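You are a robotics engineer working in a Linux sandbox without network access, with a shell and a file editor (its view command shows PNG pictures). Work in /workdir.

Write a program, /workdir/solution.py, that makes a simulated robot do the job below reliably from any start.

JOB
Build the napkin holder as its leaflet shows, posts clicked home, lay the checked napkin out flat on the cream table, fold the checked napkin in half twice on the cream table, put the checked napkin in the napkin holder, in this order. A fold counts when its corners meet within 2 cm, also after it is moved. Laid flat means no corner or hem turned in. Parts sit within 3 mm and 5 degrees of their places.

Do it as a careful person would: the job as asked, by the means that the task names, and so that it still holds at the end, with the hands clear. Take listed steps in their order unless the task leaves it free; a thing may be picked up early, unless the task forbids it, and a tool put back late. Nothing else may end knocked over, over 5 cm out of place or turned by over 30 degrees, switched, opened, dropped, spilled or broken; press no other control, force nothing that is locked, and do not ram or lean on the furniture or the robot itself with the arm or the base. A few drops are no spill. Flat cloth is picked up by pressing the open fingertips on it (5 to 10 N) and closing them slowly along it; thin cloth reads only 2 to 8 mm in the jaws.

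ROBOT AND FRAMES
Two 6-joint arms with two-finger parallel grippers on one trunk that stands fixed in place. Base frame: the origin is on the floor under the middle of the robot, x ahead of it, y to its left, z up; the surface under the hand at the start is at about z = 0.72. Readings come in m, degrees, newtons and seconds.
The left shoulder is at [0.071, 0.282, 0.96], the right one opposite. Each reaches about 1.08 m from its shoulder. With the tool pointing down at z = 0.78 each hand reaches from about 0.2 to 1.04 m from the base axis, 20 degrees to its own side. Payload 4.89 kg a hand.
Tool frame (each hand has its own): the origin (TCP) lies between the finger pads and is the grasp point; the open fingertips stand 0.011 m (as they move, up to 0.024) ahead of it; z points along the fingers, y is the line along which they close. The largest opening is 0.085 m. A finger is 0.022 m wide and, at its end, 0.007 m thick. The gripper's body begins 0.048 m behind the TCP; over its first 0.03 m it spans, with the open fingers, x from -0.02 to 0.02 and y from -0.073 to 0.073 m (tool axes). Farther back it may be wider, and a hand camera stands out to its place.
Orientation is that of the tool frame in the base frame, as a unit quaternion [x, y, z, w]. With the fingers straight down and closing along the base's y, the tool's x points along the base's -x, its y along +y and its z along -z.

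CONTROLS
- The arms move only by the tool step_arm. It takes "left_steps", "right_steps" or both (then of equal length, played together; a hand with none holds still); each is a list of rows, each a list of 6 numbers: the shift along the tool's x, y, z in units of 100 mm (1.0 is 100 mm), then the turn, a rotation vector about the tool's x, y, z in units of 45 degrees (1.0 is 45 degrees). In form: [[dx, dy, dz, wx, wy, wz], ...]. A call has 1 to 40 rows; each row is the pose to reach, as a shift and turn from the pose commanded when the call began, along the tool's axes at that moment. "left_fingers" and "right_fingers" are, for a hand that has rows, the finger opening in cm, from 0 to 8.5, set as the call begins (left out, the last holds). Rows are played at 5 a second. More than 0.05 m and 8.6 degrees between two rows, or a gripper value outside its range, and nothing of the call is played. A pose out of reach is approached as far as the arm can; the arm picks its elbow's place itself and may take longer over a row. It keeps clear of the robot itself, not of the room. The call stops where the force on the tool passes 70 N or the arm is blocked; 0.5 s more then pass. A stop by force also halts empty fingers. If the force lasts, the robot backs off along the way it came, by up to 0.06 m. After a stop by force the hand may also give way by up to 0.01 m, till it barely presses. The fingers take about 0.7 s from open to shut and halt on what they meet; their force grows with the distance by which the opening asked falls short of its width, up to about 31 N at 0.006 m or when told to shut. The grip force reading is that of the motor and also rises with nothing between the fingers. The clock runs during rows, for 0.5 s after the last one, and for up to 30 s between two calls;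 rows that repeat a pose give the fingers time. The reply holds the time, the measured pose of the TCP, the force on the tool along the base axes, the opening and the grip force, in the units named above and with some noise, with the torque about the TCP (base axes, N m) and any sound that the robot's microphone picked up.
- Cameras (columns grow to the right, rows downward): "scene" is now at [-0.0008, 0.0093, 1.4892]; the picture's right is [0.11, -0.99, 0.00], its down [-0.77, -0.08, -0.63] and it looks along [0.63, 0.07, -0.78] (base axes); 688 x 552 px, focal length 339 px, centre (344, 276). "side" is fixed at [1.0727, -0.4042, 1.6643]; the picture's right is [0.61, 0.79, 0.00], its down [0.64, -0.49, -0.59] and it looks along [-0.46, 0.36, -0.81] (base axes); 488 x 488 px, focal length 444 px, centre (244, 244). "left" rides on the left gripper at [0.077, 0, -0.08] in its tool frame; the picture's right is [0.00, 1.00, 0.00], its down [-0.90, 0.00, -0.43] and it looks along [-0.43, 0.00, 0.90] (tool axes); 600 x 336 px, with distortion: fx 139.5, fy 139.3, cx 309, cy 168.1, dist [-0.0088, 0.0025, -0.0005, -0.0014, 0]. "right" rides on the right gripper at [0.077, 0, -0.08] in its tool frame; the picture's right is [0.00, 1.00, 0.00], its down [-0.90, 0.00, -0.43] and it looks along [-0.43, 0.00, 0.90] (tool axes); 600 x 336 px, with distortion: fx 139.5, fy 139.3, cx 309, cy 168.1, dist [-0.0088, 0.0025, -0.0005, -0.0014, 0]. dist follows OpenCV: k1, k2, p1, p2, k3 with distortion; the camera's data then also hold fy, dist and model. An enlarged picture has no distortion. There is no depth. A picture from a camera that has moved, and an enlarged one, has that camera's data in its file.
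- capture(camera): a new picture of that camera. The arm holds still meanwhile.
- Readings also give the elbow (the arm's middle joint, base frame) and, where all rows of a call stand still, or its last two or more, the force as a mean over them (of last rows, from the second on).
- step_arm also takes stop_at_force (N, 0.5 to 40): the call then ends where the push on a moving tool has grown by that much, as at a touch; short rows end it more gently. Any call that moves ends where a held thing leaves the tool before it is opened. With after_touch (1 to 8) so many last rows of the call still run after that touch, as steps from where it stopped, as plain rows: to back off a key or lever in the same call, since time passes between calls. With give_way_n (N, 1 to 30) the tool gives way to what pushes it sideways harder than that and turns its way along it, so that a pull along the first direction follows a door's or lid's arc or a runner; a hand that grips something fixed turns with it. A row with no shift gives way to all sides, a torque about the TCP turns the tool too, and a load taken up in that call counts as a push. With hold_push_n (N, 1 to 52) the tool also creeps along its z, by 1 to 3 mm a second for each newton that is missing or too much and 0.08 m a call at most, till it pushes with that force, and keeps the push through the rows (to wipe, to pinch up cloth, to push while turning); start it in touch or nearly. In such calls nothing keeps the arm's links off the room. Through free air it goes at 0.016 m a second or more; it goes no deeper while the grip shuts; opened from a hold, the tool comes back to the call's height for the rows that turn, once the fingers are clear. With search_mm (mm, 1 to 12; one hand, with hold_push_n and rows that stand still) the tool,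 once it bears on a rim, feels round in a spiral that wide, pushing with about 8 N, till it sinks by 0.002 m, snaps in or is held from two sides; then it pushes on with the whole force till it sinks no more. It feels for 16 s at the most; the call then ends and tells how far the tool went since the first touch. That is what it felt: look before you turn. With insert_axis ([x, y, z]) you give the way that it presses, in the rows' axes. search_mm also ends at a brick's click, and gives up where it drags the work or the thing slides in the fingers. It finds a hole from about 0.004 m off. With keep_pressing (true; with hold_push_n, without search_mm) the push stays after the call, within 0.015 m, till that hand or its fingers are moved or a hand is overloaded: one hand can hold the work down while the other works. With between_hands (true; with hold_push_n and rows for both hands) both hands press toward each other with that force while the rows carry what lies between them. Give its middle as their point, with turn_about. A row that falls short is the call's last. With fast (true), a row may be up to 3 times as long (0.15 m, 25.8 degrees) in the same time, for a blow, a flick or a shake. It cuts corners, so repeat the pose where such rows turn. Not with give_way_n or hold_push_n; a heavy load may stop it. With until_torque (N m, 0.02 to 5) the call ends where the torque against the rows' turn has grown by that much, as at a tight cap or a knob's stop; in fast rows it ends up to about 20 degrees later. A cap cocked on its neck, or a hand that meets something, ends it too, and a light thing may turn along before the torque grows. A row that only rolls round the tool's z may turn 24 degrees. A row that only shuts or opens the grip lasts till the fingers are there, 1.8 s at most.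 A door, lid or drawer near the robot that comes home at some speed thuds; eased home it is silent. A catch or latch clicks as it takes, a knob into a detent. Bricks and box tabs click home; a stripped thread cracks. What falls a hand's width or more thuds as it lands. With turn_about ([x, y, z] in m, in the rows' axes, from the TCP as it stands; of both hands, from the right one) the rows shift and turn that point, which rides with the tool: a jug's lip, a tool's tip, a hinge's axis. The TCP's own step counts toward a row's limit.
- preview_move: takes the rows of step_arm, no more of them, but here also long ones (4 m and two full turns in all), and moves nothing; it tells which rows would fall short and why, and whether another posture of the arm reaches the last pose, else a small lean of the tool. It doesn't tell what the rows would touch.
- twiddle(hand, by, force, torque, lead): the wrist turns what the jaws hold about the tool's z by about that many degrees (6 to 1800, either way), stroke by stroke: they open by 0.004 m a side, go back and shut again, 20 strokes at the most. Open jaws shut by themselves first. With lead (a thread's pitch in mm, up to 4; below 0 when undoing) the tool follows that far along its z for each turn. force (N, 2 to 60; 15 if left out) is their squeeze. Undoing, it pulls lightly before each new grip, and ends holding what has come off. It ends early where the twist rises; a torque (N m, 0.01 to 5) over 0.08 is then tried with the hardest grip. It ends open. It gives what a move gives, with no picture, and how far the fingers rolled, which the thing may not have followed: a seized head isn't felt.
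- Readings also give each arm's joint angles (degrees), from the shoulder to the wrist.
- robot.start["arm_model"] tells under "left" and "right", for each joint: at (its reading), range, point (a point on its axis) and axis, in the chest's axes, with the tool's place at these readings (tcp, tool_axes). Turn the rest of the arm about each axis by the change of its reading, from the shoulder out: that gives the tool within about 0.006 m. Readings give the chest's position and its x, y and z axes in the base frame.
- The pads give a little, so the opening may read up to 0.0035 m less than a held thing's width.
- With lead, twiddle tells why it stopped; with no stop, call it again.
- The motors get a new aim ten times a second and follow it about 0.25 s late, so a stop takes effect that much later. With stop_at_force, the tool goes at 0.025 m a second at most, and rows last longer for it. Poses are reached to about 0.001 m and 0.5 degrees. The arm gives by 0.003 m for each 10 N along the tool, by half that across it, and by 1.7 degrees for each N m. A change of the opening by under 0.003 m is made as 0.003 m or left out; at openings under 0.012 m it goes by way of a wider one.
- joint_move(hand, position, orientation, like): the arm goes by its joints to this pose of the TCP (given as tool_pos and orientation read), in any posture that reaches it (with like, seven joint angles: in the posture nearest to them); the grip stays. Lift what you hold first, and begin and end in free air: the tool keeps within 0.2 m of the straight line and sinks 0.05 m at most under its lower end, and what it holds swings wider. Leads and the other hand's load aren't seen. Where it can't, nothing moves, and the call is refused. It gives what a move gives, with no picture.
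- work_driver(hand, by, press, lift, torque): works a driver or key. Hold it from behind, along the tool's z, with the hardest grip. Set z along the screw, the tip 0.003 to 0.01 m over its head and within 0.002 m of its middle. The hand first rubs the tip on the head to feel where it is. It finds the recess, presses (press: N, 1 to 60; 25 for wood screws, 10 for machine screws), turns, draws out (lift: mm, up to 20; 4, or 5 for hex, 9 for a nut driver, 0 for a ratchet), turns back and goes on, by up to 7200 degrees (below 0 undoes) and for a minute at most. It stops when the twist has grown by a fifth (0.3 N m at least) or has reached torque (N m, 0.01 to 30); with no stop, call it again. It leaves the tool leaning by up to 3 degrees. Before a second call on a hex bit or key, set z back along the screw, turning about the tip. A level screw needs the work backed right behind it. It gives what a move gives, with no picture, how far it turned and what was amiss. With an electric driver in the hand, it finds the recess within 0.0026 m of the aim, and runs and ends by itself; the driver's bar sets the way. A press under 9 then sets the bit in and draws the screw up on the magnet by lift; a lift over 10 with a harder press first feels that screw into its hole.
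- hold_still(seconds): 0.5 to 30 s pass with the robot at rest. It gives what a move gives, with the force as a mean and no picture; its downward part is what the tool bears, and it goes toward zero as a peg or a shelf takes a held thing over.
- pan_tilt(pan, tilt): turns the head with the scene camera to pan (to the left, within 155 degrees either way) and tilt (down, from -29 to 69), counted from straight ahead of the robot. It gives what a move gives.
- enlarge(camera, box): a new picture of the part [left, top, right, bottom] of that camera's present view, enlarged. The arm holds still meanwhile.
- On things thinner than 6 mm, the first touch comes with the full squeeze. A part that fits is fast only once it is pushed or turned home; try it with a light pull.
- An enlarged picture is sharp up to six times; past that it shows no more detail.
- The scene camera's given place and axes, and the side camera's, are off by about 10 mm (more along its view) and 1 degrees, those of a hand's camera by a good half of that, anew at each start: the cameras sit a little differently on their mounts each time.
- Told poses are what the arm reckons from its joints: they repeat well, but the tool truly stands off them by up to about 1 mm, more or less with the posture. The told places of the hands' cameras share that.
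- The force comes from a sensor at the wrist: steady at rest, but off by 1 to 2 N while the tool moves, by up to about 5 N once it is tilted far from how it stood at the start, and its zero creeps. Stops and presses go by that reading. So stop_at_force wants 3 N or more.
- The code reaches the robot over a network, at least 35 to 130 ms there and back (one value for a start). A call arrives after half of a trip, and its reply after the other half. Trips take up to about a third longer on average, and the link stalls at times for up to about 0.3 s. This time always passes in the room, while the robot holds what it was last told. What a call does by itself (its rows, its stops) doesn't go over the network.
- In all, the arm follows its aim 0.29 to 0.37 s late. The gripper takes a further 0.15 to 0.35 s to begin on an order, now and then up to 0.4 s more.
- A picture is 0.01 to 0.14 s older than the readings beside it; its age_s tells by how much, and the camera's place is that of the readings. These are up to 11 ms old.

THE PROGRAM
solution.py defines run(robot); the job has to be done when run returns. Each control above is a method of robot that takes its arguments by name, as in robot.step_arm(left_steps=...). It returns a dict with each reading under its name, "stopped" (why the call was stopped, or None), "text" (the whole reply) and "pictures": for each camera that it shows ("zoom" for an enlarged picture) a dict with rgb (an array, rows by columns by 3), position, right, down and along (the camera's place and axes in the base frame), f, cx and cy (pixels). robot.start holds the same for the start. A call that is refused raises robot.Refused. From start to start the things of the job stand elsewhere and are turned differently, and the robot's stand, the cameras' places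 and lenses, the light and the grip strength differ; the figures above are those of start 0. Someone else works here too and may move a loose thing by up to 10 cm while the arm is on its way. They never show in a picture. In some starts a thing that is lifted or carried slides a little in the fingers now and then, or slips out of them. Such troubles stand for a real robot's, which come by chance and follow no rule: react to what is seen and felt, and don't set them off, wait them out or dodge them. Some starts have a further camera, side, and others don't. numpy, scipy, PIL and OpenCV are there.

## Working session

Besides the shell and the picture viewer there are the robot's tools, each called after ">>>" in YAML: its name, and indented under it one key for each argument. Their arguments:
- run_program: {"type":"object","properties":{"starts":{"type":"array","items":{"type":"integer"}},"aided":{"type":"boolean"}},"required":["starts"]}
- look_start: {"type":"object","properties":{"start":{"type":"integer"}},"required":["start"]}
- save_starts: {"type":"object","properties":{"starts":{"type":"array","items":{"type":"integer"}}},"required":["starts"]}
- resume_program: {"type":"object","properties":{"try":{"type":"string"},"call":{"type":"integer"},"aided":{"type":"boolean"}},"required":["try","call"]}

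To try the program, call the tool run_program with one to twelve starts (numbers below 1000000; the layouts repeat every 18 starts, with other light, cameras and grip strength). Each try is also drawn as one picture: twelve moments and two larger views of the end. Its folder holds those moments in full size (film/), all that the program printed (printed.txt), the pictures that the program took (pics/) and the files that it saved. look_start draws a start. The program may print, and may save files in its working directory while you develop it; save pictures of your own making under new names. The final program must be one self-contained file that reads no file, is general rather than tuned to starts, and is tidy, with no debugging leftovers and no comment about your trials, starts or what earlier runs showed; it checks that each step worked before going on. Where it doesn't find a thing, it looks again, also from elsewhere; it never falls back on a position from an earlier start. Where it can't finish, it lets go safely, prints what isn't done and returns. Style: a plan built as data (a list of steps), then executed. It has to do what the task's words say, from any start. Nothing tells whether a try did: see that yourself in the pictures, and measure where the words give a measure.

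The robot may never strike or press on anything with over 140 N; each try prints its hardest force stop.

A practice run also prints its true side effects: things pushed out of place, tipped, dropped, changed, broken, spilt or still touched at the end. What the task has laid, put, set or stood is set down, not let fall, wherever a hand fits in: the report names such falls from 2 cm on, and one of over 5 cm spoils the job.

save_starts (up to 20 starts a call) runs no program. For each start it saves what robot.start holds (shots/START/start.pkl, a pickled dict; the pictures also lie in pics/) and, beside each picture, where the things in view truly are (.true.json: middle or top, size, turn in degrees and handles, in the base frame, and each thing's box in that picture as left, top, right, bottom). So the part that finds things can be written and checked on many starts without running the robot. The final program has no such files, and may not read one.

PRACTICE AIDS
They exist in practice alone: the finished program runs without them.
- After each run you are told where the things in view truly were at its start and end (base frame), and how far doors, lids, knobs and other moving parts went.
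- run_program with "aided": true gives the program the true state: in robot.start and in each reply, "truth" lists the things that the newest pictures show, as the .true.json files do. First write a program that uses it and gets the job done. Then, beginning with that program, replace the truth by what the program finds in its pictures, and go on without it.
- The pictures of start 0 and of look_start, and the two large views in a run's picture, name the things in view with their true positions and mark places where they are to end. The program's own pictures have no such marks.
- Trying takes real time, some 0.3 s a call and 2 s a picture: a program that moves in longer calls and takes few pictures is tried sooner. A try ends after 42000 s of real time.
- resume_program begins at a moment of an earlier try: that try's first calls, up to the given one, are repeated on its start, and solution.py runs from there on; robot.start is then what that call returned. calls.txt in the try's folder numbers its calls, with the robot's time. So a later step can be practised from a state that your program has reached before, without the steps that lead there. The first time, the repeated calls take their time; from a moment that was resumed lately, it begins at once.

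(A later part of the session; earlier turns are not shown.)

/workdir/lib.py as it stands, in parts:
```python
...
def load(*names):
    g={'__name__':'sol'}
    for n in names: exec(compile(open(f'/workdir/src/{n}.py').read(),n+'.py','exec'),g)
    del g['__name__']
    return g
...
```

```bash
cd /workdir && cat src/core.py src/eye.py
```

```text
import collections
import functools
import itertools
import re

import cv2
import numpy as np
from scipy import ndimage, optimize
from scipy.spatial.transform import Rotation

HANDS = ("left", "right")
TABLE = 0.72
UP = np.array([0.0, 0.0, 1.0])
DOWN = np.diag([-1.0, 1.0, -1.0])
TIP = 0.024


class Trouble(Exception):
    """A step did not work out."""


# ---------------------------------------------------------------- geometry

def vec(*values):
    return np.array(values, float)


def norm(v):
    return float(np.linalg.norm(v))


def unit(v):
    return np.asarray(v, float) / max(norm(v), 1e-12)


def at_height(p, z):
    return vec(p[0], p[1], z)


def heading(v):
    return float(np.degrees(np.arctan2(v[1], v[0])))


def direction(degrees):
    return vec(np.cos(np.radians(degrees)), np.sin(np.radians(degrees)), 0)


def wrap(degrees, period=360.0):
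    return (degrees + period / 2) % period - period / 2


def rotation(rotvec):
    return cv2.Rodrigues(np.asarray(rotvec, float))[0]


def turn(axis, degrees):
    return rotation(unit(axis) * np.radians(degrees))


def pose(position, axes=None):
    frame = np.eye(4)
    frame[:3, 3] = position
    if axes is not None:
        frame[:3, :3] = axes
    return frame


def shifted(frame, shift):
    return pose(frame[:3, 3] + shift, frame[:3, :3])


def apply(frame, points):
    return np.asarray(points) @ frame[:3, :3].T + frame[:3, 3]


def facing(yaw, tilt=0.0, lean=0.0):
    """Tool axes: fingers down and the camera's back towards `yaw`; `tilt` swings the fingertips
    forward about the closing line, `lean` swings them to the left."""
    return turn(UP, yaw) @ turn((1, 0, 0), lean) @ turn((0, 1, 0), -tilt) @ DOWN


def swing_and_yaw(axes):
    pivot = np.cross(-UP, axes[:, 2])
    swing = unit(pivot) * np.arctan2(norm(pivot), -axes[2, 2])
    return swing, heading(-(rotation(-swing) @ axes)[:, 0])


# ---------------------------------------------------------------- the arms

class Arm:
    """Closed-form inverse kinematics of one arm, elbow up, from the robot's own arm model."""

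    def __init__(self, name, start):
        model = start["arm_model"][name]
        points = np.array(model["point"]) + start["chest position"]
        across = unit(model["axis"][1])
        flat = [p - across * (p @ across) for p in points]
        self.mirror = vec(1, -1 if name == "left" else 1, 1)
        self.root = points[0]
        self.upper, self.fore = norm(flat[3] - flat[1]), norm(flat[4] - flat[3])
        self.side = abs((points[5] - points[0]) @ across)
        self.wrist = abs((points[6] - points[5]) @ unit(model["axis"][5]))
        self.hand = abs((np.array(model["tcp"]) - model["point"][5]) @ unit(model["axis"][6]))
        self.limits = np.delete(np.array(model["range"]), 2, 0)

    def solve(self, frame):
        """Joint angles and the places of shoulder, elbow, forearm's end and two wrist joints."""
        x, z = frame[:3, 0] * self.mirror, frame[:3, 2] * self.mirror
        centre = (frame[:3, 3] - self.root) * self.mirror - z * self.hand
        if np.hypot(*centre[:2]) < self.side + 0.05:
            return None
        pan = heading(centre) - np.degrees(np.arcsin(self.side / np.hypot(*centre[:2])))
        out, across = direction(pan), direction(pan + 90)
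        link = unit(np.cross(z, across))
        end = centre - link * self.wrist - across * self.side
        bend = (end @ end - self.upper ** 2 - self.fore ** 2) / (2 * self.upper * self.fore)
        if abs(bend) >= 1:
            return None
        elbow = np.arccos(bend)
        lift = np.arctan2(end @ out, end[2]) - np.arctan2(self.fore * np.sin(elbow), self.upper + self.fore * bend)
        pitch = np.degrees(lift + elbow) - wrap(np.degrees(np.arctan2(link @ out, link[2])) - 90)
        roll = np.degrees(np.arctan2(np.cross(x, link) @ z, -x @ link))
        angles = vec(pan, np.degrees(lift), np.degrees(elbow), pitch, np.degrees(np.arccos(z @ across)), roll)
        knee = self.upper * (out * np.sin(lift) + UP * np.cos(lift))
        places = np.array([across * self.side, knee, end, end + across * self.side, centre])
        return angles, places * self.mirror + self.root

    def margin(self, frame):
        """Degrees left to the nearest joint limit or singular posture; below 0 if out of reach."""
        solution = self.solve(frame)
        if solution is None:
            return -90.0
        q = solution[0]
        return float(min((q - self.limits[:, 0]).min(), (self.limits[:, 1] - q).min(),
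                         q[2] - 10, q[4] - 20, 160 - q[4]))

    def yaw(self, frame):
        """The tool's yaw, counted so that a straight change of it keeps the last joint in range."""
        yaw = swing_and_yaw(frame[:3, :3])[1]
        solution = self.solve(frame)
        rough = heading(frame[:3, 3] - self.root) if solution is None else \
            (solution[0][0] - solution[0][5]) * self.mirror[1]
        return rough + wrap(yaw - rough)

    def line(self, begin, end):
        """The pose as a function of the share of the way, and the turn in degrees."""
        swings = [swing_and_yaw(f[:3, :3])[0] for f in (begin, end)]
        yaws = [self.yaw(f) for f in (begin, end)]

        def between(s):
            axes = rotation(swings[0] + s * (swings[1] - swings[0])) @ facing(yaws[0] + s * (yaws[1] - yaws[0]))
            return pose(begin[:3, 3] + s * (end[:3, 3] - begin[:3, 3]), axes)

        stops = [between(s)[:3, :3] for s in np.linspace(0, 1, 5)]
        return between, 4 * max(np.degrees(Rotation.from_matrix(a.T @ b).magnitude())
                                for a, b in zip(stops, stops[1:]))


class Rig:
    """The robot's calls, in poses of the base frame."""

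    def __init__(self, robot):
        self.robot = robot
        self.state, self.snaps = dict(robot.start), 0
        self.arms = {hand: Arm(hand, robot.start) for hand in HANDS}

    def call(self, name, **arguments):
        reply = getattr(self.robot, name)(**arguments)
        self.state.update(reply)
        self.snaps += bool(re.search(r"heard:.*(snap|click)", reply["text"]))
        return reply

    def tool(self, hand):
        return pose(self.state[hand + "_tool_pos"], Rotation.from_quat(self.state[hand + "_orientation"]).as_matrix())

    def place(self, hand):
        return np.array(self.state[hand + "_tool_pos"])

    def force(self, hand):
        return np.array(self.state[hand + "_ft_force"])

    def opening(self, hand):
        return self.state[hand + "_opening"]

    def rows(self, paths, speed):
        """Cut the hands' paths, which have equally many stops, into rows that they play together."""
        rows = {hand: [] for hand in paths}
        last = {hand: self.tool(hand) for hand in paths}
        for stops in zip(*paths.values()):
            goal = dict(zip(paths, stops))
            lines = {hand: self.arms[hand].line(last[hand], goal[hand]) for hand in paths}
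            count = max(max(norm(goal[h][:3, 3] - last[h][:3, 3]) * 5 / speed, lines[h][1] / 8.2) for h in paths)
            count = max(1, int(np.ceil(count - 0.02)))
            for hand in paths:
                rows[hand] += [lines[hand][0](k / count) for k in range(1, count + 1)]
            last = goal
        return rows

    def follow(self, paths, speed=0.24, fingers=None, rest=0, **options):
        """Move along straight pieces at `speed` (m/s); `fingers` is an opening in m."""
        rows = self.rows(paths, speed)
        rows = {hand: frames + frames[-1:] * rest for hand, frames in rows.items()}
        origin = {hand: self.tool(hand) for hand in paths}
        for first in range(0, len(next(iter(rows.values()))), 40):
            arguments = dict(options)
            for hand, frames in rows.items():
                steps = [np.linalg.inv(origin[hand]) @ frame for frame in frames[first:first + 40]]
                arguments[hand + "_steps"] = [
                    np.r_[s[:3, 3] * 10, Rotation.from_matrix(s[:3, :3]).as_rotvec() * 4 / np.pi].tolist()
                    for s in steps]
                origin[hand] = origin[hand] @ steps[-1]
                if fingers is not None:
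                    arguments[hand + "_fingers"] = 100 * float(fingers)
            reply = self.call("step_arm", **arguments)
            if reply["stopped"]:
                break
        return reply

    def move(self, hand, *stops, **options):
        return self.follow({hand: stops}, **options)

    def nudge(self, hand, shift, **options):
        return self.move(hand, shifted(self.tool(hand), shift), **options)

    def stay(self, hands, rows=2, fingers=None, **options):
        for hand in [hands] if isinstance(hands, str) else hands:
            options[hand + "_steps"] = [[0.0] * 6] * rows
            if fingers is not None:
                options[hand + "_fingers"] = 100 * float(fingers)
        return self.call("step_arm", **options)


# ---------------------------------------------------------------- pictures

class View:
    """An undistorted picture; `frame` holds the camera's place and its right, down and along axes."""

    def __init__(self, picture, trim=np.eye(4), white=None):
        self.rgb, self.white = picture["rgb"], white
        self.told = camera_frame(picture)
        self.frame = self.told @ trim
        self.f, self.centre = picture["f"], vec(picture["cx"], picture["cy"]) - 0.5
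        self.logs = np.log(cv2.GaussianBlur(self.rgb.astype(np.float32), (0, 0), 0.7) + 12)
        self.fingers = []

    @property
    def place(self):
        return self.frame[:3, 3]

    def project(self, points):
        local = (np.asarray(points) - self.place) @ self.frame[:3, :3]
        return self.centre + self.f * local[..., :2] / np.maximum(local[..., 2:], 1e-4)

    def scale(self, points):
        """Pixels to the metre at these points."""
        return self.f / np.maximum((points - self.place) @ self.frame[:3, 2], 0.02)

    def sample(self, pixels, image=None):
        """Colours at the pixels; NaN outside the picture."""
        image = self.rgb.astype(np.float32) if image is None else image
        grid = pixels.astype(np.float32).reshape(len(pixels), -1, 2)
        colours = cv2.remap(image, grid, None, cv2.INTER_LINEAR, borderValue=(np.nan,) * 3)
        return colours.reshape(pixels.shape[:-1] + image.shape[2:])


def camera_frame(picture):
    axes = np.column_stack([picture["right"], picture["down"], picture["along"]])
    return pose(picture["position"], Rotation.from_matrix(axes).as_matrix())


class Eye:
    """The camera on one hand; `trim` corrects its told place and `white` is the table's tint in it."""

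    def __init__(self, rig, hand):
        self.rig, self.hand = rig, hand
        self.lens = View(rig.robot.start["pictures"][hand])
        self.mount = np.linalg.inv(rig.tool(hand)) @ self.lens.told
        self.trim, self.white = np.eye(4), None

    def look(self, points=None):
        """An enlarged picture that takes in the points as far as it can, or else the whole view."""
        tool, size = self.rig.tool(self.hand), vec(*self.lens.rgb.shape[1::-1])
        low, high = vec(0, 0), size
        if points is not None:
            self.lens.frame = tool @ self.mount @ self.trim
            pixels = self.lens.project(points).clip(0, size)
            low, high = pixels.min(0), pixels.max(0)
        half = np.maximum((high - low) / 2, 24)
        middle = ((low + high) / 2).clip(half, size - half)
        box = np.r_[np.floor(middle - half), np.ceil(middle + half)].astype(int).tolist()
        picture = self.rig.call("enlarge", camera=self.hand, box=box)["pictures"]["zoom"]
        # The camera's place is reckoned from the tool's reading, so that the two can't disagree.
        place = self.rig.place(self.hand) + camera_frame(picture)[:3, :3] @ self.mount[:3, :3].T @ self.mount[:3, 3]
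        view = View({**picture, "position": place}, self.trim, self.white)
        view.fingers = [(fingers_shape(round(self.rig.opening(self.hand), 3)), tool)]
        if self.white is None:
            view.white = self.white = table_white(view)
        return view

    def aim(self, target, distance, axes, slope=0.2):
        """The tool pose with these axes whose camera sees the target, at that slope towards the fingers."""
        return pose(target - axes @ (unit((-slope, 0, 1)) * distance + self.mount[:3, 3]), axes)
```

```bash
cd /workdir && cat mont.py && python3 - <<'E'
import json,glob,numpy as np
for s in range(18):
    f=glob.glob(f'shots/{s}/pics/*scene*.true.json')
    d=json.load(open(f[0]))
    d=d if isinstance(d,list) else d.get('things',d)
    for t in d:
        if t['name']=='checked napkin':
            if s==0: print(t)
            c=np.array(t['own_corners']); m=c.mean(0)
            print(s, ((c-[m[0],m[1],.72])*1000).round().astype(int).tolist(), t.get('top_z'))
E
grep -h "open=True" runs/*/log.txt | wc -l; grep -H "open=True" runs/*/log.txt | sed 's/.*runs.//; s/.log.txt: *>>//' | head -50
```

```text
#!/usr/bin/env python3
"""mont.py out cols scale files..."""
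import sys,cv2,numpy as np,os
out,cols,sc=sys.argv[1],int(sys.argv[2]),float(sys.argv[3])
ims=[]
for f in sys.argv[4:]:
    i=cv2.imread(f); i=cv2.resize(i,None,fx=sc,fy=sc,interpolation=cv2.INTER_AREA)
    cv2.putText(i,os.path.basename(f)[:-4],(3,14),0,0.45,(0,0,255),1); ims.append(i)
W=max(i.shape[1] for i in ims); rows=[]
for k in range(0,len(ims),cols):
    g=ims[k:k+cols]; H=max(i.shape[0] for i in g); r=np.zeros((H,W*cols,3),np.uint8)
    for j,i in enumerate(g): r[:i.shape[0],j*W:j*W+i.shape[1]]=i
    rows.append(r)
cv2.imwrite('/workdir/tmp/'+out+'.png',np.vstack(rows))
{'name': 'checked napkin', 'centre': [0.646, 0.419, 0.742], 'corners': [[0.577, 0.372, 0.728], [0.679, 0.314, 0.747], [0.736, 0.485, 0.738], [0.655, 0.546, 0.721]], 'top_z': 0.787, 'own_corners': [[0.589, 0.449, 0.721], [0.632, 0.322, 0.725], [0.679, 0.314, 0.747], [0.668, 0.551, 0.721]], 'lies_open': 0.24, 'box': [194, 240, 269, 284]}
0 [[-53, 40, 1], [-10, -87, 5], [37, -95, 27], [26, 142, 1]] 0.787
1 [[-72, -26, 1], [21, -108, 1], [90, 24, 25], [-38, 108, 2]] 0.794
2 [[-30, -18, 18], [25, -115, 3], [33, 25, 36], [-28, 108, 1]] 0.779
3 [[-54, 9, 1], [-4, -122, 7], [74, 13, 11], [-17, 100, 1]] 0.797
4 [[-31, -24, 8], [16, -124, 3], [27, 55, 24], [-12, 92, 1]] 0.78
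5 [[-16, 13, 18], [64, -93, 2], [-8, -36, 41], [-42, 114, 1]] 0.78
6 [[-58, -21, 1], [32, -116, 1], [65, 46, 18], [-40, 92, 1]] 0.783
7 [[-35, -12, 2], [39, -111, 1], [27, 33, 26], [-30, 91, 2]] 0.79
8 [[-58, 9, 1], [-23, -118, 1], [74, 16, 30], [8, 94, 1]] 0.791
9 [[-44, -19, 11], [14, -127, 4], [40, 50, 19], [-10, 95, 1]] 0.78
10 [[-9, -6, 15], [87, -89, 2], [-22, -6, 45], [-54, 102, 1]] 0.776
11 [[-68, 36, 3], [-20, -85, 3], [92, -89, 1], [-2, 139, 1]] 0.8
12 [[-78, -4, 1], [5, -110, 2], [130, 8, 1], [-58, 107, 1]] 0.786
13 [[-32, -15, 3], [74, -100, 2], [1, 20, 38], [-44, 96, 1]] 0.788
14 [[-77, 1, 3], [13, -99, 6], [102, -19, 1], [-38, 117, 2]] 0.798
15 [[-69, 7, 1], [-27, -118, 3], [77, 12, 29], [17, 98, 1]] 0.794
16 [[-48, -7, 14], [12, -102, 2], [84, -1, 1], [-47, 109, 1]] 0.784
17 [[-21, -9, 12], [77, -84, 2], [-9, -13, 39], [-47, 105, 1]] 0.787
0
```

```bash
cd /workdir && for s in 40 43 44; do echo == $s; grep -E ">> (cloth|plan|TROUBLE|span)" runs/058_start$s/log.txt | cut -c1-150 | sed 's/   >> //' | awk '/^cloth/{print $2,$4,$5; next}{print "   ",$0}' | tr '\n' ';' | cut -c1-2600; echo; done; ./mont.py out 7 0.5 runs/058_start40/c*.jpg runs/058_start43/c*.jpg
```

```text
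== 40
    TROUBLE the fingers did not shut on the part;    TROUBLE the holder is no longer where it was;74 a=0.187 box=0.211x0.121;    plan -0.81 [0.26]  spin -1 way -90 tilt 70 run 0.24 [0.6352 0.0504];75 a=0.211 box=0.197x0.157;    plan -0.81 [np.float64(0.3)]  spin 14 way -90 tilt 70 run 0.24 [0.6352 0.0504];76 a=0.168 box=0.214x0.116;77 a=0.164 box=0.212x0.116;    plan -0.82 [np.float64(0.43)]  spin 133 way -90 tilt 70 run 0.24 [0.6352 0.0504];78 a=0.208 box=0.257x0.130;    plan -0.83 [np.float64(0.3)]  spin -3 way -90 tilt 70 run 0.24 [0.6352 0.0504];79 a=0.215 box=0.261x0.131;    plan -2.82 [np.float64(0.3)]  spin 6 way -90 tilt 70 run 0.24 [0.6352 0.0504];80 a=0.217 box=0.260x0.134;    plan -0.81 [np.float64(0.45)]  spin 120 way -90 tilt 70 run 0.24 [0.6352 0.0504];81 a=0.357 box=0.400x0.142;    plan -0.74 [np.float64(0.55)]  spin 34 way 90 tilt 70 run 0.17 [0.6352 0.0504];82 a=0.413 box=0.402x0.166;    plan -0.8 [np.float64(0.55)]  spin -62 way -90 tilt 70 run 0.24 [0.6352 0.0504];83 a=0.406 box=0.360x0.170;    plan -0.76 [0.6]  spin -19 way 90 tilt 70 run 0.17 [0.6352 0.0504];84 a=0.339 box=0.330x0.140;    plan -2.1 [0.6, 1.0] hem spin -96 way -90 tilt 20 run 0.24 [0.6352 0.0504];    TROUBLE the fingers caught more than one layer;85 a=0.353 box=0.333x0.148;    plan -1.0 [0.6, 0.6]  spin -2 way 180 tilt 0 run 0.24 [0.5952 0.0504];    TROUBLE the fingers caught more than one layer;86 a=0.360 box=0.329x0.149;    plan -2.08 [0.6, 1.0] hem spin -98 way -90 tilt 20 run 0.24 [0.6352 0.0504];    span 0.151 0.186;87 a=0.488 box=0.335x0.194;    plan -0.98 [0.6, 0.6]  spin 0 way -90 tilt 20 run 0.24 [0.6352 0.0504];    TROUBLE the fingers caught more than one layer;88 a=0.484 box=0.341x0.190;    plan -1.27 [0.6, 0.6] hem spin 59 way 180 tilt -20 run 0.17 [0.6352 0.0504];    span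 0.119 0.15;89 a=0.475 box=0.298x0.252;    plan -1.12 [1.0]  spin 108 way -90 tilt 70 run 0.24 [0.6352 0.0504];90 a=0.411 box=0.388x0.157;    plan -1.14 [1.0]  spin -32 way 90 tilt 70 run 0.17 [0.6352 0.0504];    TROUBLE the fingers caught more than one layer;91 a=0.400 box=0.365x0.158;    TROUBLE the napkin does not come flat;92 a=0.401 box=0.364x0.157;

== 43
67 a=0.207 box=0.191x0.155;    plan -0.78 [0.28]  spin -27 way -90 tilt 70 run 0.24 [0.5755 0.0907];68 a=0.268 box=0.248x0.167;    plan -0.77 [np.float64(0.48)]  spin -14 way 90 tilt 70 run 0.24 [0.5755 0.2307];69 a=0.339 box=0.397x0.146;    plan -1.34 [1.0]  spin 50 way -90 tilt 70 run 0.24 [0.5755 0.0907];    TROUBLE the fingers caught more than one layer;70 a=0.332 box=0.375x0.156;    plan -0.92 [0.6]  spin 69 way -90 tilt 70 run 0.24 [0.5755 0.0907];71 a=0.328 box=0.364x0.135;    plan -0.77 [np.float64(0.54)]  spin 5 way 90 tilt 70 run 0.24 [0.5755 0.2307];72 a=0.367 box=0.387x0.147;    plan -0.89 [np.float64(0.55)]  spin -29 way -90 tilt 70 run 0.24 [0.5755 0.0907];73 a=0.371 box=0.396x0.146;    plan -3.2 [1.0]  spin -125 way -90 tilt 70 run 0.24 [0.5755 0.0907];74 a=0.366 box=0.385x0.135;    plan -0.86 [0.6]  spin -83 way -90 tilt 70 run 0.24 [0.5755 0.0907];    TROUBLE the fingers caught more than one layer;75 a=0.366 box=0.379x0.142;    plan -0.86 [0.6]  spin -85 way -90 tilt 70 run 0.24 [0.5755 0.0907];76 a=0.359 box=0.338x0.165;    plan -0.74 [np.float64(0.55)]  spin 21 way 90 tilt 70 run 0.24 [0.5755 0.2307];77 a=0.362 box=0.360x0.167;    plan -0.97 [0.6]  spin 2 way -90 tilt 70 run 0.24 [0.5755 0.0907];    TROUBLE the fingers caught more than one layer;78 a=0.361 box=0.359x0.168;    plan -0.97 [0.6]  spin 5 way -90 tilt 70 run 0.24 [0.5755 0.0907];    TROUBLE the fingers caught more than one layer;79 a=0.353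 box=0.354x0.164;    plan -0.97 [0.6]  spin 11 way -90 tilt 70 run 0.24 [0.5755 0.0907];80 a=0.433 box=0.345x0.164;    plan -2.13 [1.0, 0.6] hem spin 0 way 180 tilt -20 run 0.17 [0.5755 0.0907];    TROUBLE the fingers caught more than one layer;81 a=0.432 box=0.344x0.170;    plan -1.19 [1.0, 0.6]  spin 105 way 90 tilt 70 run 0.24 [0.5355 0.1607];    TROUBLE the fingers caught more than one layer;82 a=0.435 box=0.349x0.167;    plan -1.21 [1.0, 0.6]  spin 105 way 90 tilt 45 run 0.24 [0.5355 0.1607];    span 0.236 0.25;83 a=0.509 box=0.334x0.189;    TROUBLE the napkin does not come flat;84 a=0.505 box=0.334x0.187;    plan -1.68 [0.6, 0.6] hem spin 0 way -90 tilt -20 run 0.24 [0.5755 0.0907];    span 0.148 0.183;85 a=0.762 box=0.331x0.303;    plan -2.23 [1.0, 1.0] hem spin 1 way 180 tilt -20 run 0.17 [0.5755 0.0907];    TROUBLE the fingers did not catch the cloth;86 a=0.725 box=0.314x0.297;    plan -1.85 [1.0, 0.6] hem spin 90 way -90 tilt -20 run 0.24 [0.5355 0.0907];    TROUBLE the fingers caught more than one layer;87 a=0.701 box=0.311x0.294;

== 44
    TROUBLE the holder is no longer where it was;65 a=0.210 box=0.199x0.158;    plan -0.77 [0.24]  spin -4 way -90 tilt 70 run 0.24 [0.6413 0.0496];66 a=0.203 box=0.211x0.151;    plan -0.9 [np.float64(0.47)]  spin 12 way 90 tilt 70 run 0.24 [0.6413 0.1196];67 a=0.454 box=0.410x0.196;    plan -0.87 [0.6]  spin -11 way -90 tilt 70 run 0.24 [0.6413 0.0496];68 a=0.336 box=0.378x0.124;    plan -1.8 [0.6, 0.6] hem spin 2 way 180 tilt 0 run 0.24 [0.6013 0.0496];    TROUBLE the fingers caught more than one layer;69 a=0.340 box=0.356x0.130;    plan -1.9 [0.6, 0.6] hem spin 8 way 180 tilt 0 run 0.24 [0.6013 0.0496];    span 0.188 0.235;70 a=0.449 box=0.366x0.204;    plan -1.9 [0.6, 0.6] hem spin -2 way 180 tilt 0 run 0.24 [0.6013 0.0496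];    span 0.18 0.216;71 a=0.471 box=0.372x0.207;    plan -3.18 [1.0]  spin -72 way -90 tilt 70 run 0.24 [0.6413 0.0496];    TROUBLE the fingers caught more than one layer;72 a=0.451 box=0.369x0.204;    plan -2.79 [0.6]  spin 77 way -90 tilt 70 run 0.24 [0.6413 0.0496];73 a=0.399 box=0.409x0.155;    plan -0.78 [np.float64(0.55)]  spin -18 way 90 tilt 70 run 0.24 [0.6413 0.1196];74 a=0.400 box=0.435x0.168;    plan -0.89 [0.6]  spin 41 way -90 tilt 70 run 0.24 [0.6413 0.0496];75 a=0.516 box=0.402x0.175;    plan -1.28 [1.0, 0.6]  spin -2 way 180 tilt 0 run 0.24 [0.6013 0.0496];    TROUBLE the fingers caught more than one layer;76 a=0.492 box=0.393x0.187;    plan -1.3 [1.0, 0.6]  spin 0 way 180 tilt 0 run 0.24 [0.6013 0.0496];    span 0.31 0.345;77 a=0.687 box=0.332x0.327;    plan -2.13 [0.6, 1.0] hem spin -55 way -90 tilt 20 run 0.24 [0.6413 0.0496];    span 0.162 0.205;78 a=0.871 box=0.330x0.319;    plan -2.21 [1.0, 0.6] hem spin -5 way 90 tilt 20 run 0.24 [0.6413 0.0496];    span 0.164 0.199;79 a=0.853 box=0.333x0.300;    plan -1.61 [0.6, 0.6] hem spin 1 way 90 tilt 20 run 0.24 [0.6013 0.0496];    span 0.128 0.157;80 a=0.736 box=0.334x0.266;    plan -1.52 [0.6, 0.6] hem spin 1 way -90 tilt 20 run 0.24 [0.6413 0.0496];    span 0.142 0.159;81 a=0.765 box=0.336x0.282;    TROUBLE the napkin does not come flat;82 a=0.764 box=0.336x0.282;    plan -1.61 [0.6, 0.6] hem spin 2 way 90 tilt 20 run 0.24 [0.6413 0.0496];    span 0.119 0.144;83 a=0.740 box=0.335x0.266;    plan -1.52 [0.6, 0.6] hem spin -5 way -90 tilt 20 run 0.24 [0.6413 0.0496];    span 0.108 0.139;84 a=0.726 box=0.336x0.269;
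```

View /workdir/tmp/out.png

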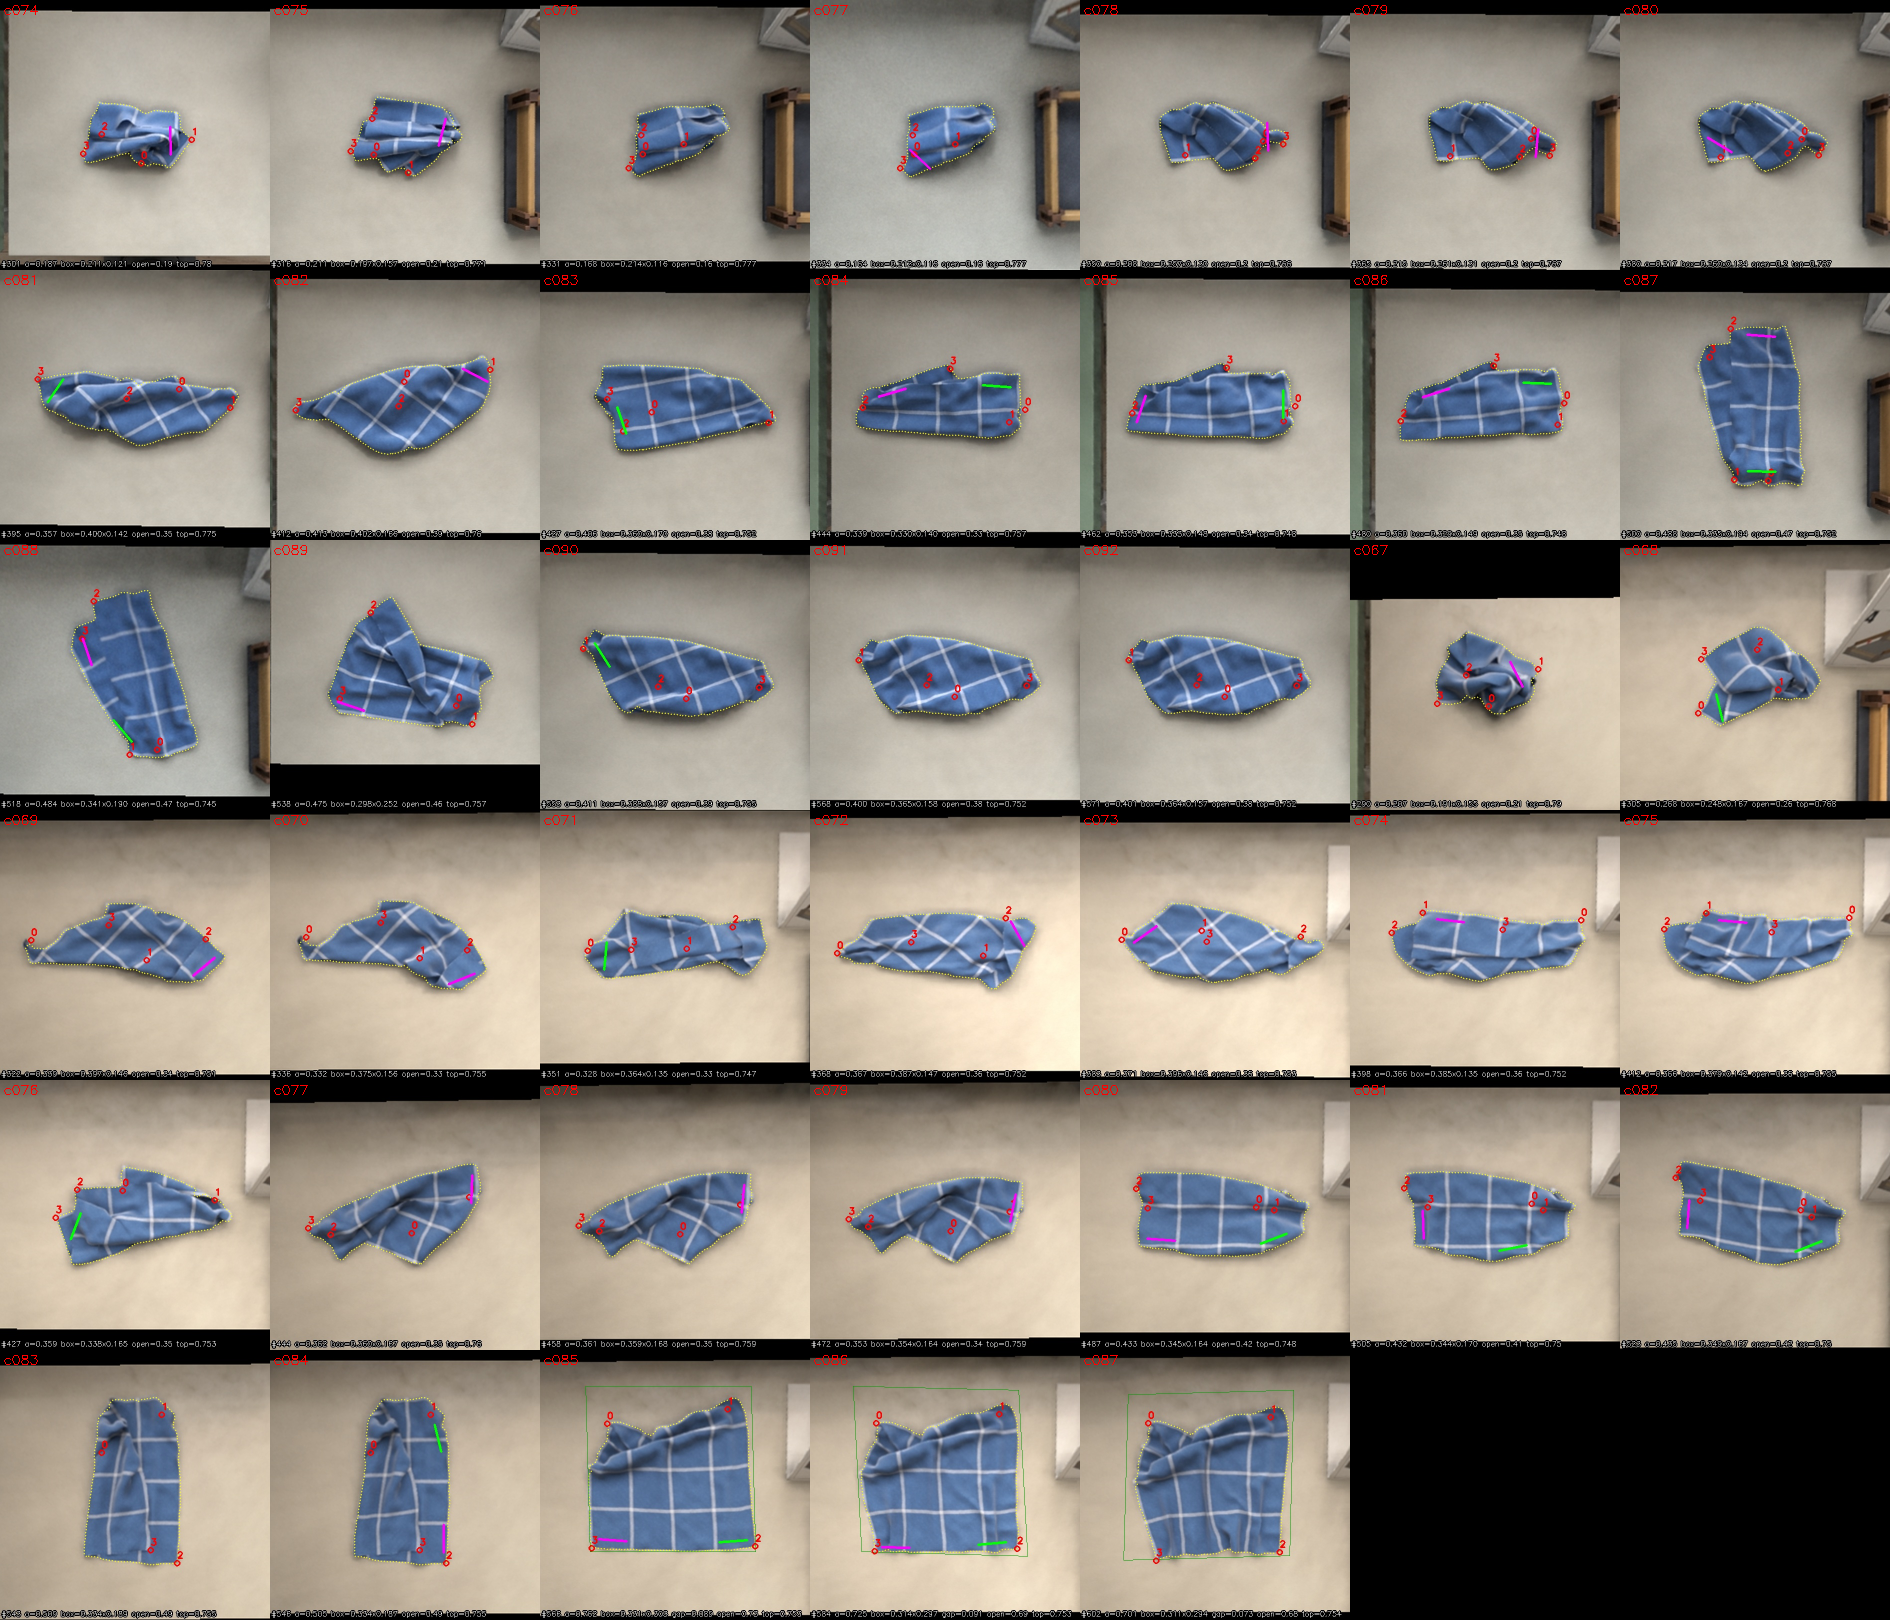

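```bash
cd /workdir && for s in 44 45 46 47 49 52; do echo == $s; grep -E ">> (cloth|plan|TROUBLE|span)" runs/058_start$s/log.txt | cut -c1-150 | sed 's/   >> //; s/np.float64//g; s/ run.*//; s/TROUBLE the fingers caught more than one layer/MULTI/' | awk '/^cloth/{print $2,$4; next}{$2=""; print $0}' | tr '\n' ';' | cut -c1-1700; echo; done; ./mont.py out 8 0.45 runs/058_start44/c07[5-9].jpg runs/058_start44/c08*.jpg runs/058_start45/c*.jpg runs/058_start46/c*.jpg
```

```text
== 44
TROUBLE  holder is no longer where it was;65 a=0.210;plan  [0.24] spin -4 way -90 tilt 70;66 a=0.203;plan  [(0.47)] spin 12 way 90 tilt 70;67 a=0.454;plan  [0.6] spin -11 way -90 tilt 70;68 a=0.336;plan  [0.6, 0.6] hem spin 2 way 180 tilt 0;MULTI ;69 a=0.340;plan  [0.6, 0.6] hem spin 8 way 180 tilt 0;span  0.235;70 a=0.449;plan  [0.6, 0.6] hem spin -2 way 180 tilt 0;span  0.216;71 a=0.471;plan  [1.0] spin -72 way -90 tilt 70;MULTI ;72 a=0.451;plan  [0.6] spin 77 way -90 tilt 70;73 a=0.399;plan  [(0.55)] spin -18 way 90 tilt 70;74 a=0.400;plan  [0.6] spin 41 way -90 tilt 70;75 a=0.516;plan  [1.0, 0.6] spin -2 way 180 tilt 0;MULTI ;76 a=0.492;plan  [1.0, 0.6] spin 0 way 180 tilt 0;span  0.345;77 a=0.687;plan  [0.6, 1.0] hem spin -55 way -90 tilt 20;span  0.205;78 a=0.871;plan  [1.0, 0.6] hem spin -5 way 90 tilt 20;span  0.199;79 a=0.853;plan  [0.6, 0.6] hem spin 1 way 90 tilt 20;span  0.157;80 a=0.736;plan  [0.6, 0.6] hem spin 1 way -90 tilt 20;span  0.159;81 a=0.765;TROUBLE  napkin does not come flat;82 a=0.764;plan  [0.6, 0.6] hem spin 2 way 90 tilt 20;span  0.144;83 a=0.740;plan  [0.6, 0.6] hem spin -5 way -90 tilt 20;span  0.139;84 a=0.726;

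== 45
62 a=0.169;plan  [0.3] spin -18 way -90 tilt 70;63 a=0.177;64 a=0.173;plan  [(0.48)] spin -16 way 90 tilt 70;65 a=0.238;plan  [(0.5)] spin 4 way -90 tilt 70;66 a=0.277;plan  [0.6] spin 76 way -90 tilt 70;MULTI ;67 a=0.285;plan  [0.6] spin -25 way 90 tilt 70;MULTI ;68 a=0.295;plan  [0.6] spin 79 way -90 tilt 70;69 a=0.241;plan  [0.6] spin -122 way -90 tilt 70;MULTI ;70 a=0.252;plan  [(0.51)] spin 22 way 90 tilt 70;71 a=0.302;plan  [(0.55)] spin 19 way -90 tilt 70;72 a=0.381;plan  [1.0] spin 132 way -90 tilt 70;MULTI ;73 a=0.375;plan  [1.0] spin 122 way -90 tilt 70;MULTI ;74 a=0.361;plan  [0.6] spin -88 way -90 tilt 70;75 a=0.272;plan  [1.0] spin -119 way -90 tilt 70;MULTI ;76 a=0.254;plan  [(0.3)] spin 8 way -90 tilt 70;77 a=0.222;plan  [(0.49)] spin 14 way 90 tilt 70;78 a=0.469;plan  [0.6] spin 35 way -90 tilt 70;79 a=0.387;TROUBLE  napkin does not come flat;80 a=0.387;plan  [0.6, 0.6] hem spin -89 way 90 tilt 45;MULTI ;81 a=0.367;plan  [0.6, 0.6] hem spin 88 way -90 tilt 20;span  0.143;82 a=0.423;plan  [1.0, 1.0] hem spin 10 way 90 tilt 45;MULTI ;83 a=0.421;

== 46
58 a=0.173;plan  [0.29] spin -33 way -90 tilt 70;59 a=0.156;plan  [(0.48)] spin -7 way 90 tilt 70;60 a=0.476;plan  [1.0, 0.6] spin 0 way 180 tilt -20;span  0.394;61 a=0.597;plan  [1.0, 0.6] hem spin 44 way 0 tilt 70;span  0.201;62 a=0.834;plan  [0.6, 1.0] hem spin -2 way -90 tilt 0;span  0.205;63 a=0.785;plan  [1.0, 1.0] hem spin 9 way 180 tilt -20;MULTI ;64 a=0.766;plan  [0.6, 0.6] hem spin 2 way 0 tilt 70;MULTI ;65 a=0.781;plan  [1.0, 0.6] hem spin 9 way -90 tilt -20;span  0.156;66 a=0.653;plan  [0.6, 1.0] hem spin 93 way 90 tilt 0;MULTI ;67 a=0.682;plan  [1.0, 1.0] hem spin 3 way -90 tilt -20;TROUBLE  hands did not get there: stopped in row 8 (right hand): the held thing left the tool; the commanded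 pose is now the measured one;68 a=0.156;plan  [0.28] spin -23 way -90 tilt 70;69 a=0.320;plan  [0.6, 0.6] spin 0 way 0 tilt 70;MULTI ;70 a=0.318;plan  [0.6] spin -48 way 90 tilt 70;71 a=0.418;plan  [0.6] spin 5 way -90 tilt 70;MULTI ;72 a=0.414;plan  [0.6] spin 8 way -90 tilt 70;MULTI ;73 a=0.411;plan  [0.6] spin 14 way -90 tilt 70;74 a=0.418;TROUBLE  napkin does not come flat;75 a=0.414;plan  [1.0, 0.6] hem spin -12 way 180 tilt -20;MULTI ;76 a=0.423;plan  [1.0, 0.6] hem spin 0 way 0 tilt 70;MULTI ;77 a=0.401;plan  [1.0, 0.6] spin 1 way 180 tilt -20;span  0.308;78 a=0.455;

== 47
TROUBLE  fingers did not shut on the part;TROUBLE  part has slipped in or out of the fingers;TROUBLE  right hand did not get there: stopped in row 1 (right hand): the held thing left the tool; the commanded pose is now the measured on;65 a=0.253;plan  [0.3] spin 17 way -90 tilt 70;66 a=0.193;67 a=0.191;plan  [0.6] spin 33 way 90 tilt 70;MULTI ;68 a=0.207;plan  [(0.23)] spin 66 way -90 tilt 70;69 a=0.209;70 a=0.205;plan  [(0.46)] spin 22 way 90 tilt 70;71 a=0.275;plan  [(0.55)] spin -32 way -90 tilt 70;72 a=0.367;plan  [(0.52)] spin -6 way 90 tilt 70;73 a=0.514;plan  [0.6, 1.0] hem spin 30 way 0 tilt 70;span  0.174;74 a=0.660;plan  [1.0, 1.0] hem spin 17 way -90 tilt -20;MULTI ;75 a=0.629;plan  [1.0, 0.6] hem spin 17 way -90 tilt 0;MULTI ;76 a=0.598;plan  [0.6] spin 14 way -90 tilt 70;77 a=0.275;plan  [(0.48)] spin -10 way 90 tilt 45;78 a=0.410;plan  [1.0] spin -35 way -90 tilt 70;79 a=0.423;plan  [0.6] spin -73 way 90 tilt 70;MULTI ;80 a=0.407;plan  [0.6] spin -48 way -90 tilt 70;MULTI ;81 a=0.392;plan  [0.6] spin -65 way 90 tilt 70;82 a=0.258;plan  [(0.49)] spin -32 way -90 tilt 70;83 a=0.407;TROUBLE  napkin does not come flat;84 a=0.407;plan  [0.6] spin -34 way 90 tilt 70;85 a=0.546;plan  [0.6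, 1.0] hem spin -7 way 0 tilt 70;MULTI ;86 a=0.579;

== 49
61 a=0.174;plan  [0.24] spin -60 way -90 tilt 70;62 a=0.174;plan  [(0.46)] spin 27 way 90 tilt 70;63 a=0.377;plan  [0.6, 0.6] hem spin 2 way 180 tilt -20;MULTI ;64 a=0.392;plan  [0.6, 1.0] hem spin -4 way 0 tilt 45;span  0.144;65 a=0.490;plan  [1.0, 1.0] hem spin 17 way 0 tilt 0;span  0.161;66 a=0.619;plan  [1.0] spin 9 way -90 tilt 70;67 a=0.293;plan  [0.6] spin -5 way 90 tilt 45;68 a=0.358;plan  [(0.55)] spin 7 way -90 tilt 45;69 a=0.359;plan  [0.6] spin 64 way -90 tilt 70;MULTI ;70 a=0.354;plan  [0.6] spin 65 way -90 tilt 70;MULTI ;71 a=0.341;plan  [0.6] spin 66 way -90 tilt 70;72 a=0.370;plan  [1.0] spin 130 way -90 tilt 20;73 a=0.351;plan  [0.6] spin -131 way -90 tilt 70;MULTI ;74 a=0.352;plan  [0.6] spin -130 way -90 tilt 70;MULTI ;75 a=0.347;plan  [(0.55), (0.3)] spin -10 way 0 tilt 70;span  0.392;76 a=0.398;plan  [1.0, 0.6] hem spin -32 way 180 tilt -20;MULTI ;77 a=0.406;TROUBLE  napkin does not come flat;78 a=0.406;plan  [1.0, 0.6] hem spin -31 way 180 tilt -20;MULTI ;79 a=0.407;plan  [1.0] spin 141 way -90 tilt 20;80 a=0.467;

== 52
61 a=0.207;plan  [0.3] spin -49 way -90 tilt 70;62 a=0.343;plan  [(0.55)] spin 113 way -90 tilt 70;63 a=0.342;plan  [0.6, 0.6] hem spin 81 way -90 tilt -20;MULTI ;64 a=0.353;plan  [0.6] spin 67 way -90 tilt 70;65 a=0.268;plan  [0.6] spin 16 way -90 tilt 70;MULTI ;66 a=0.254;plan  [0.6] spin 12 way -90 tilt 70;MULTI ;67 a=0.250;plan  [0.6] spin 10 way -90 tilt 70;68 a=0.212;plan  [0.6] spin 70 way -90 tilt 70;MULTI ;69 a=0.222;plan  [0.6] spin 36 way 90 tilt 70;MULTI ;70 a=0.221;plan  [(0.25)] spin -14 way -90 tilt 70;71 a=0.214;plan  [(0.3)] spin -14 way -90 tilt 70;72 a=0.227;plan  [(0.3)] spin -9 way -90 tilt 70;73 a=0.227;plan  [(0.48)] spin -28 way 90 tilt 70;74 a=0.221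;plan  [(0.54)] spin 23 way -90 tilt 70;75 a=0.478;plan  [1.0, 0.6] hem spin -32 way 90 tilt 45;TROUBLE  fingers did not catch the cloth;76 a=0.490;plan  [1.0] spin -31 way 90 tilt 20;77 a=0.498;TROUBLE  napkin does not come flat;78 a=0.498;plan  [0.6, 0.6] hem spin -102 way -90 tilt -20;MULTI ;79 a=0.492;plan  [0.6, 0.6] hem spin 77 way 90 tilt 20;MULTI ;80 a=0.499;
```

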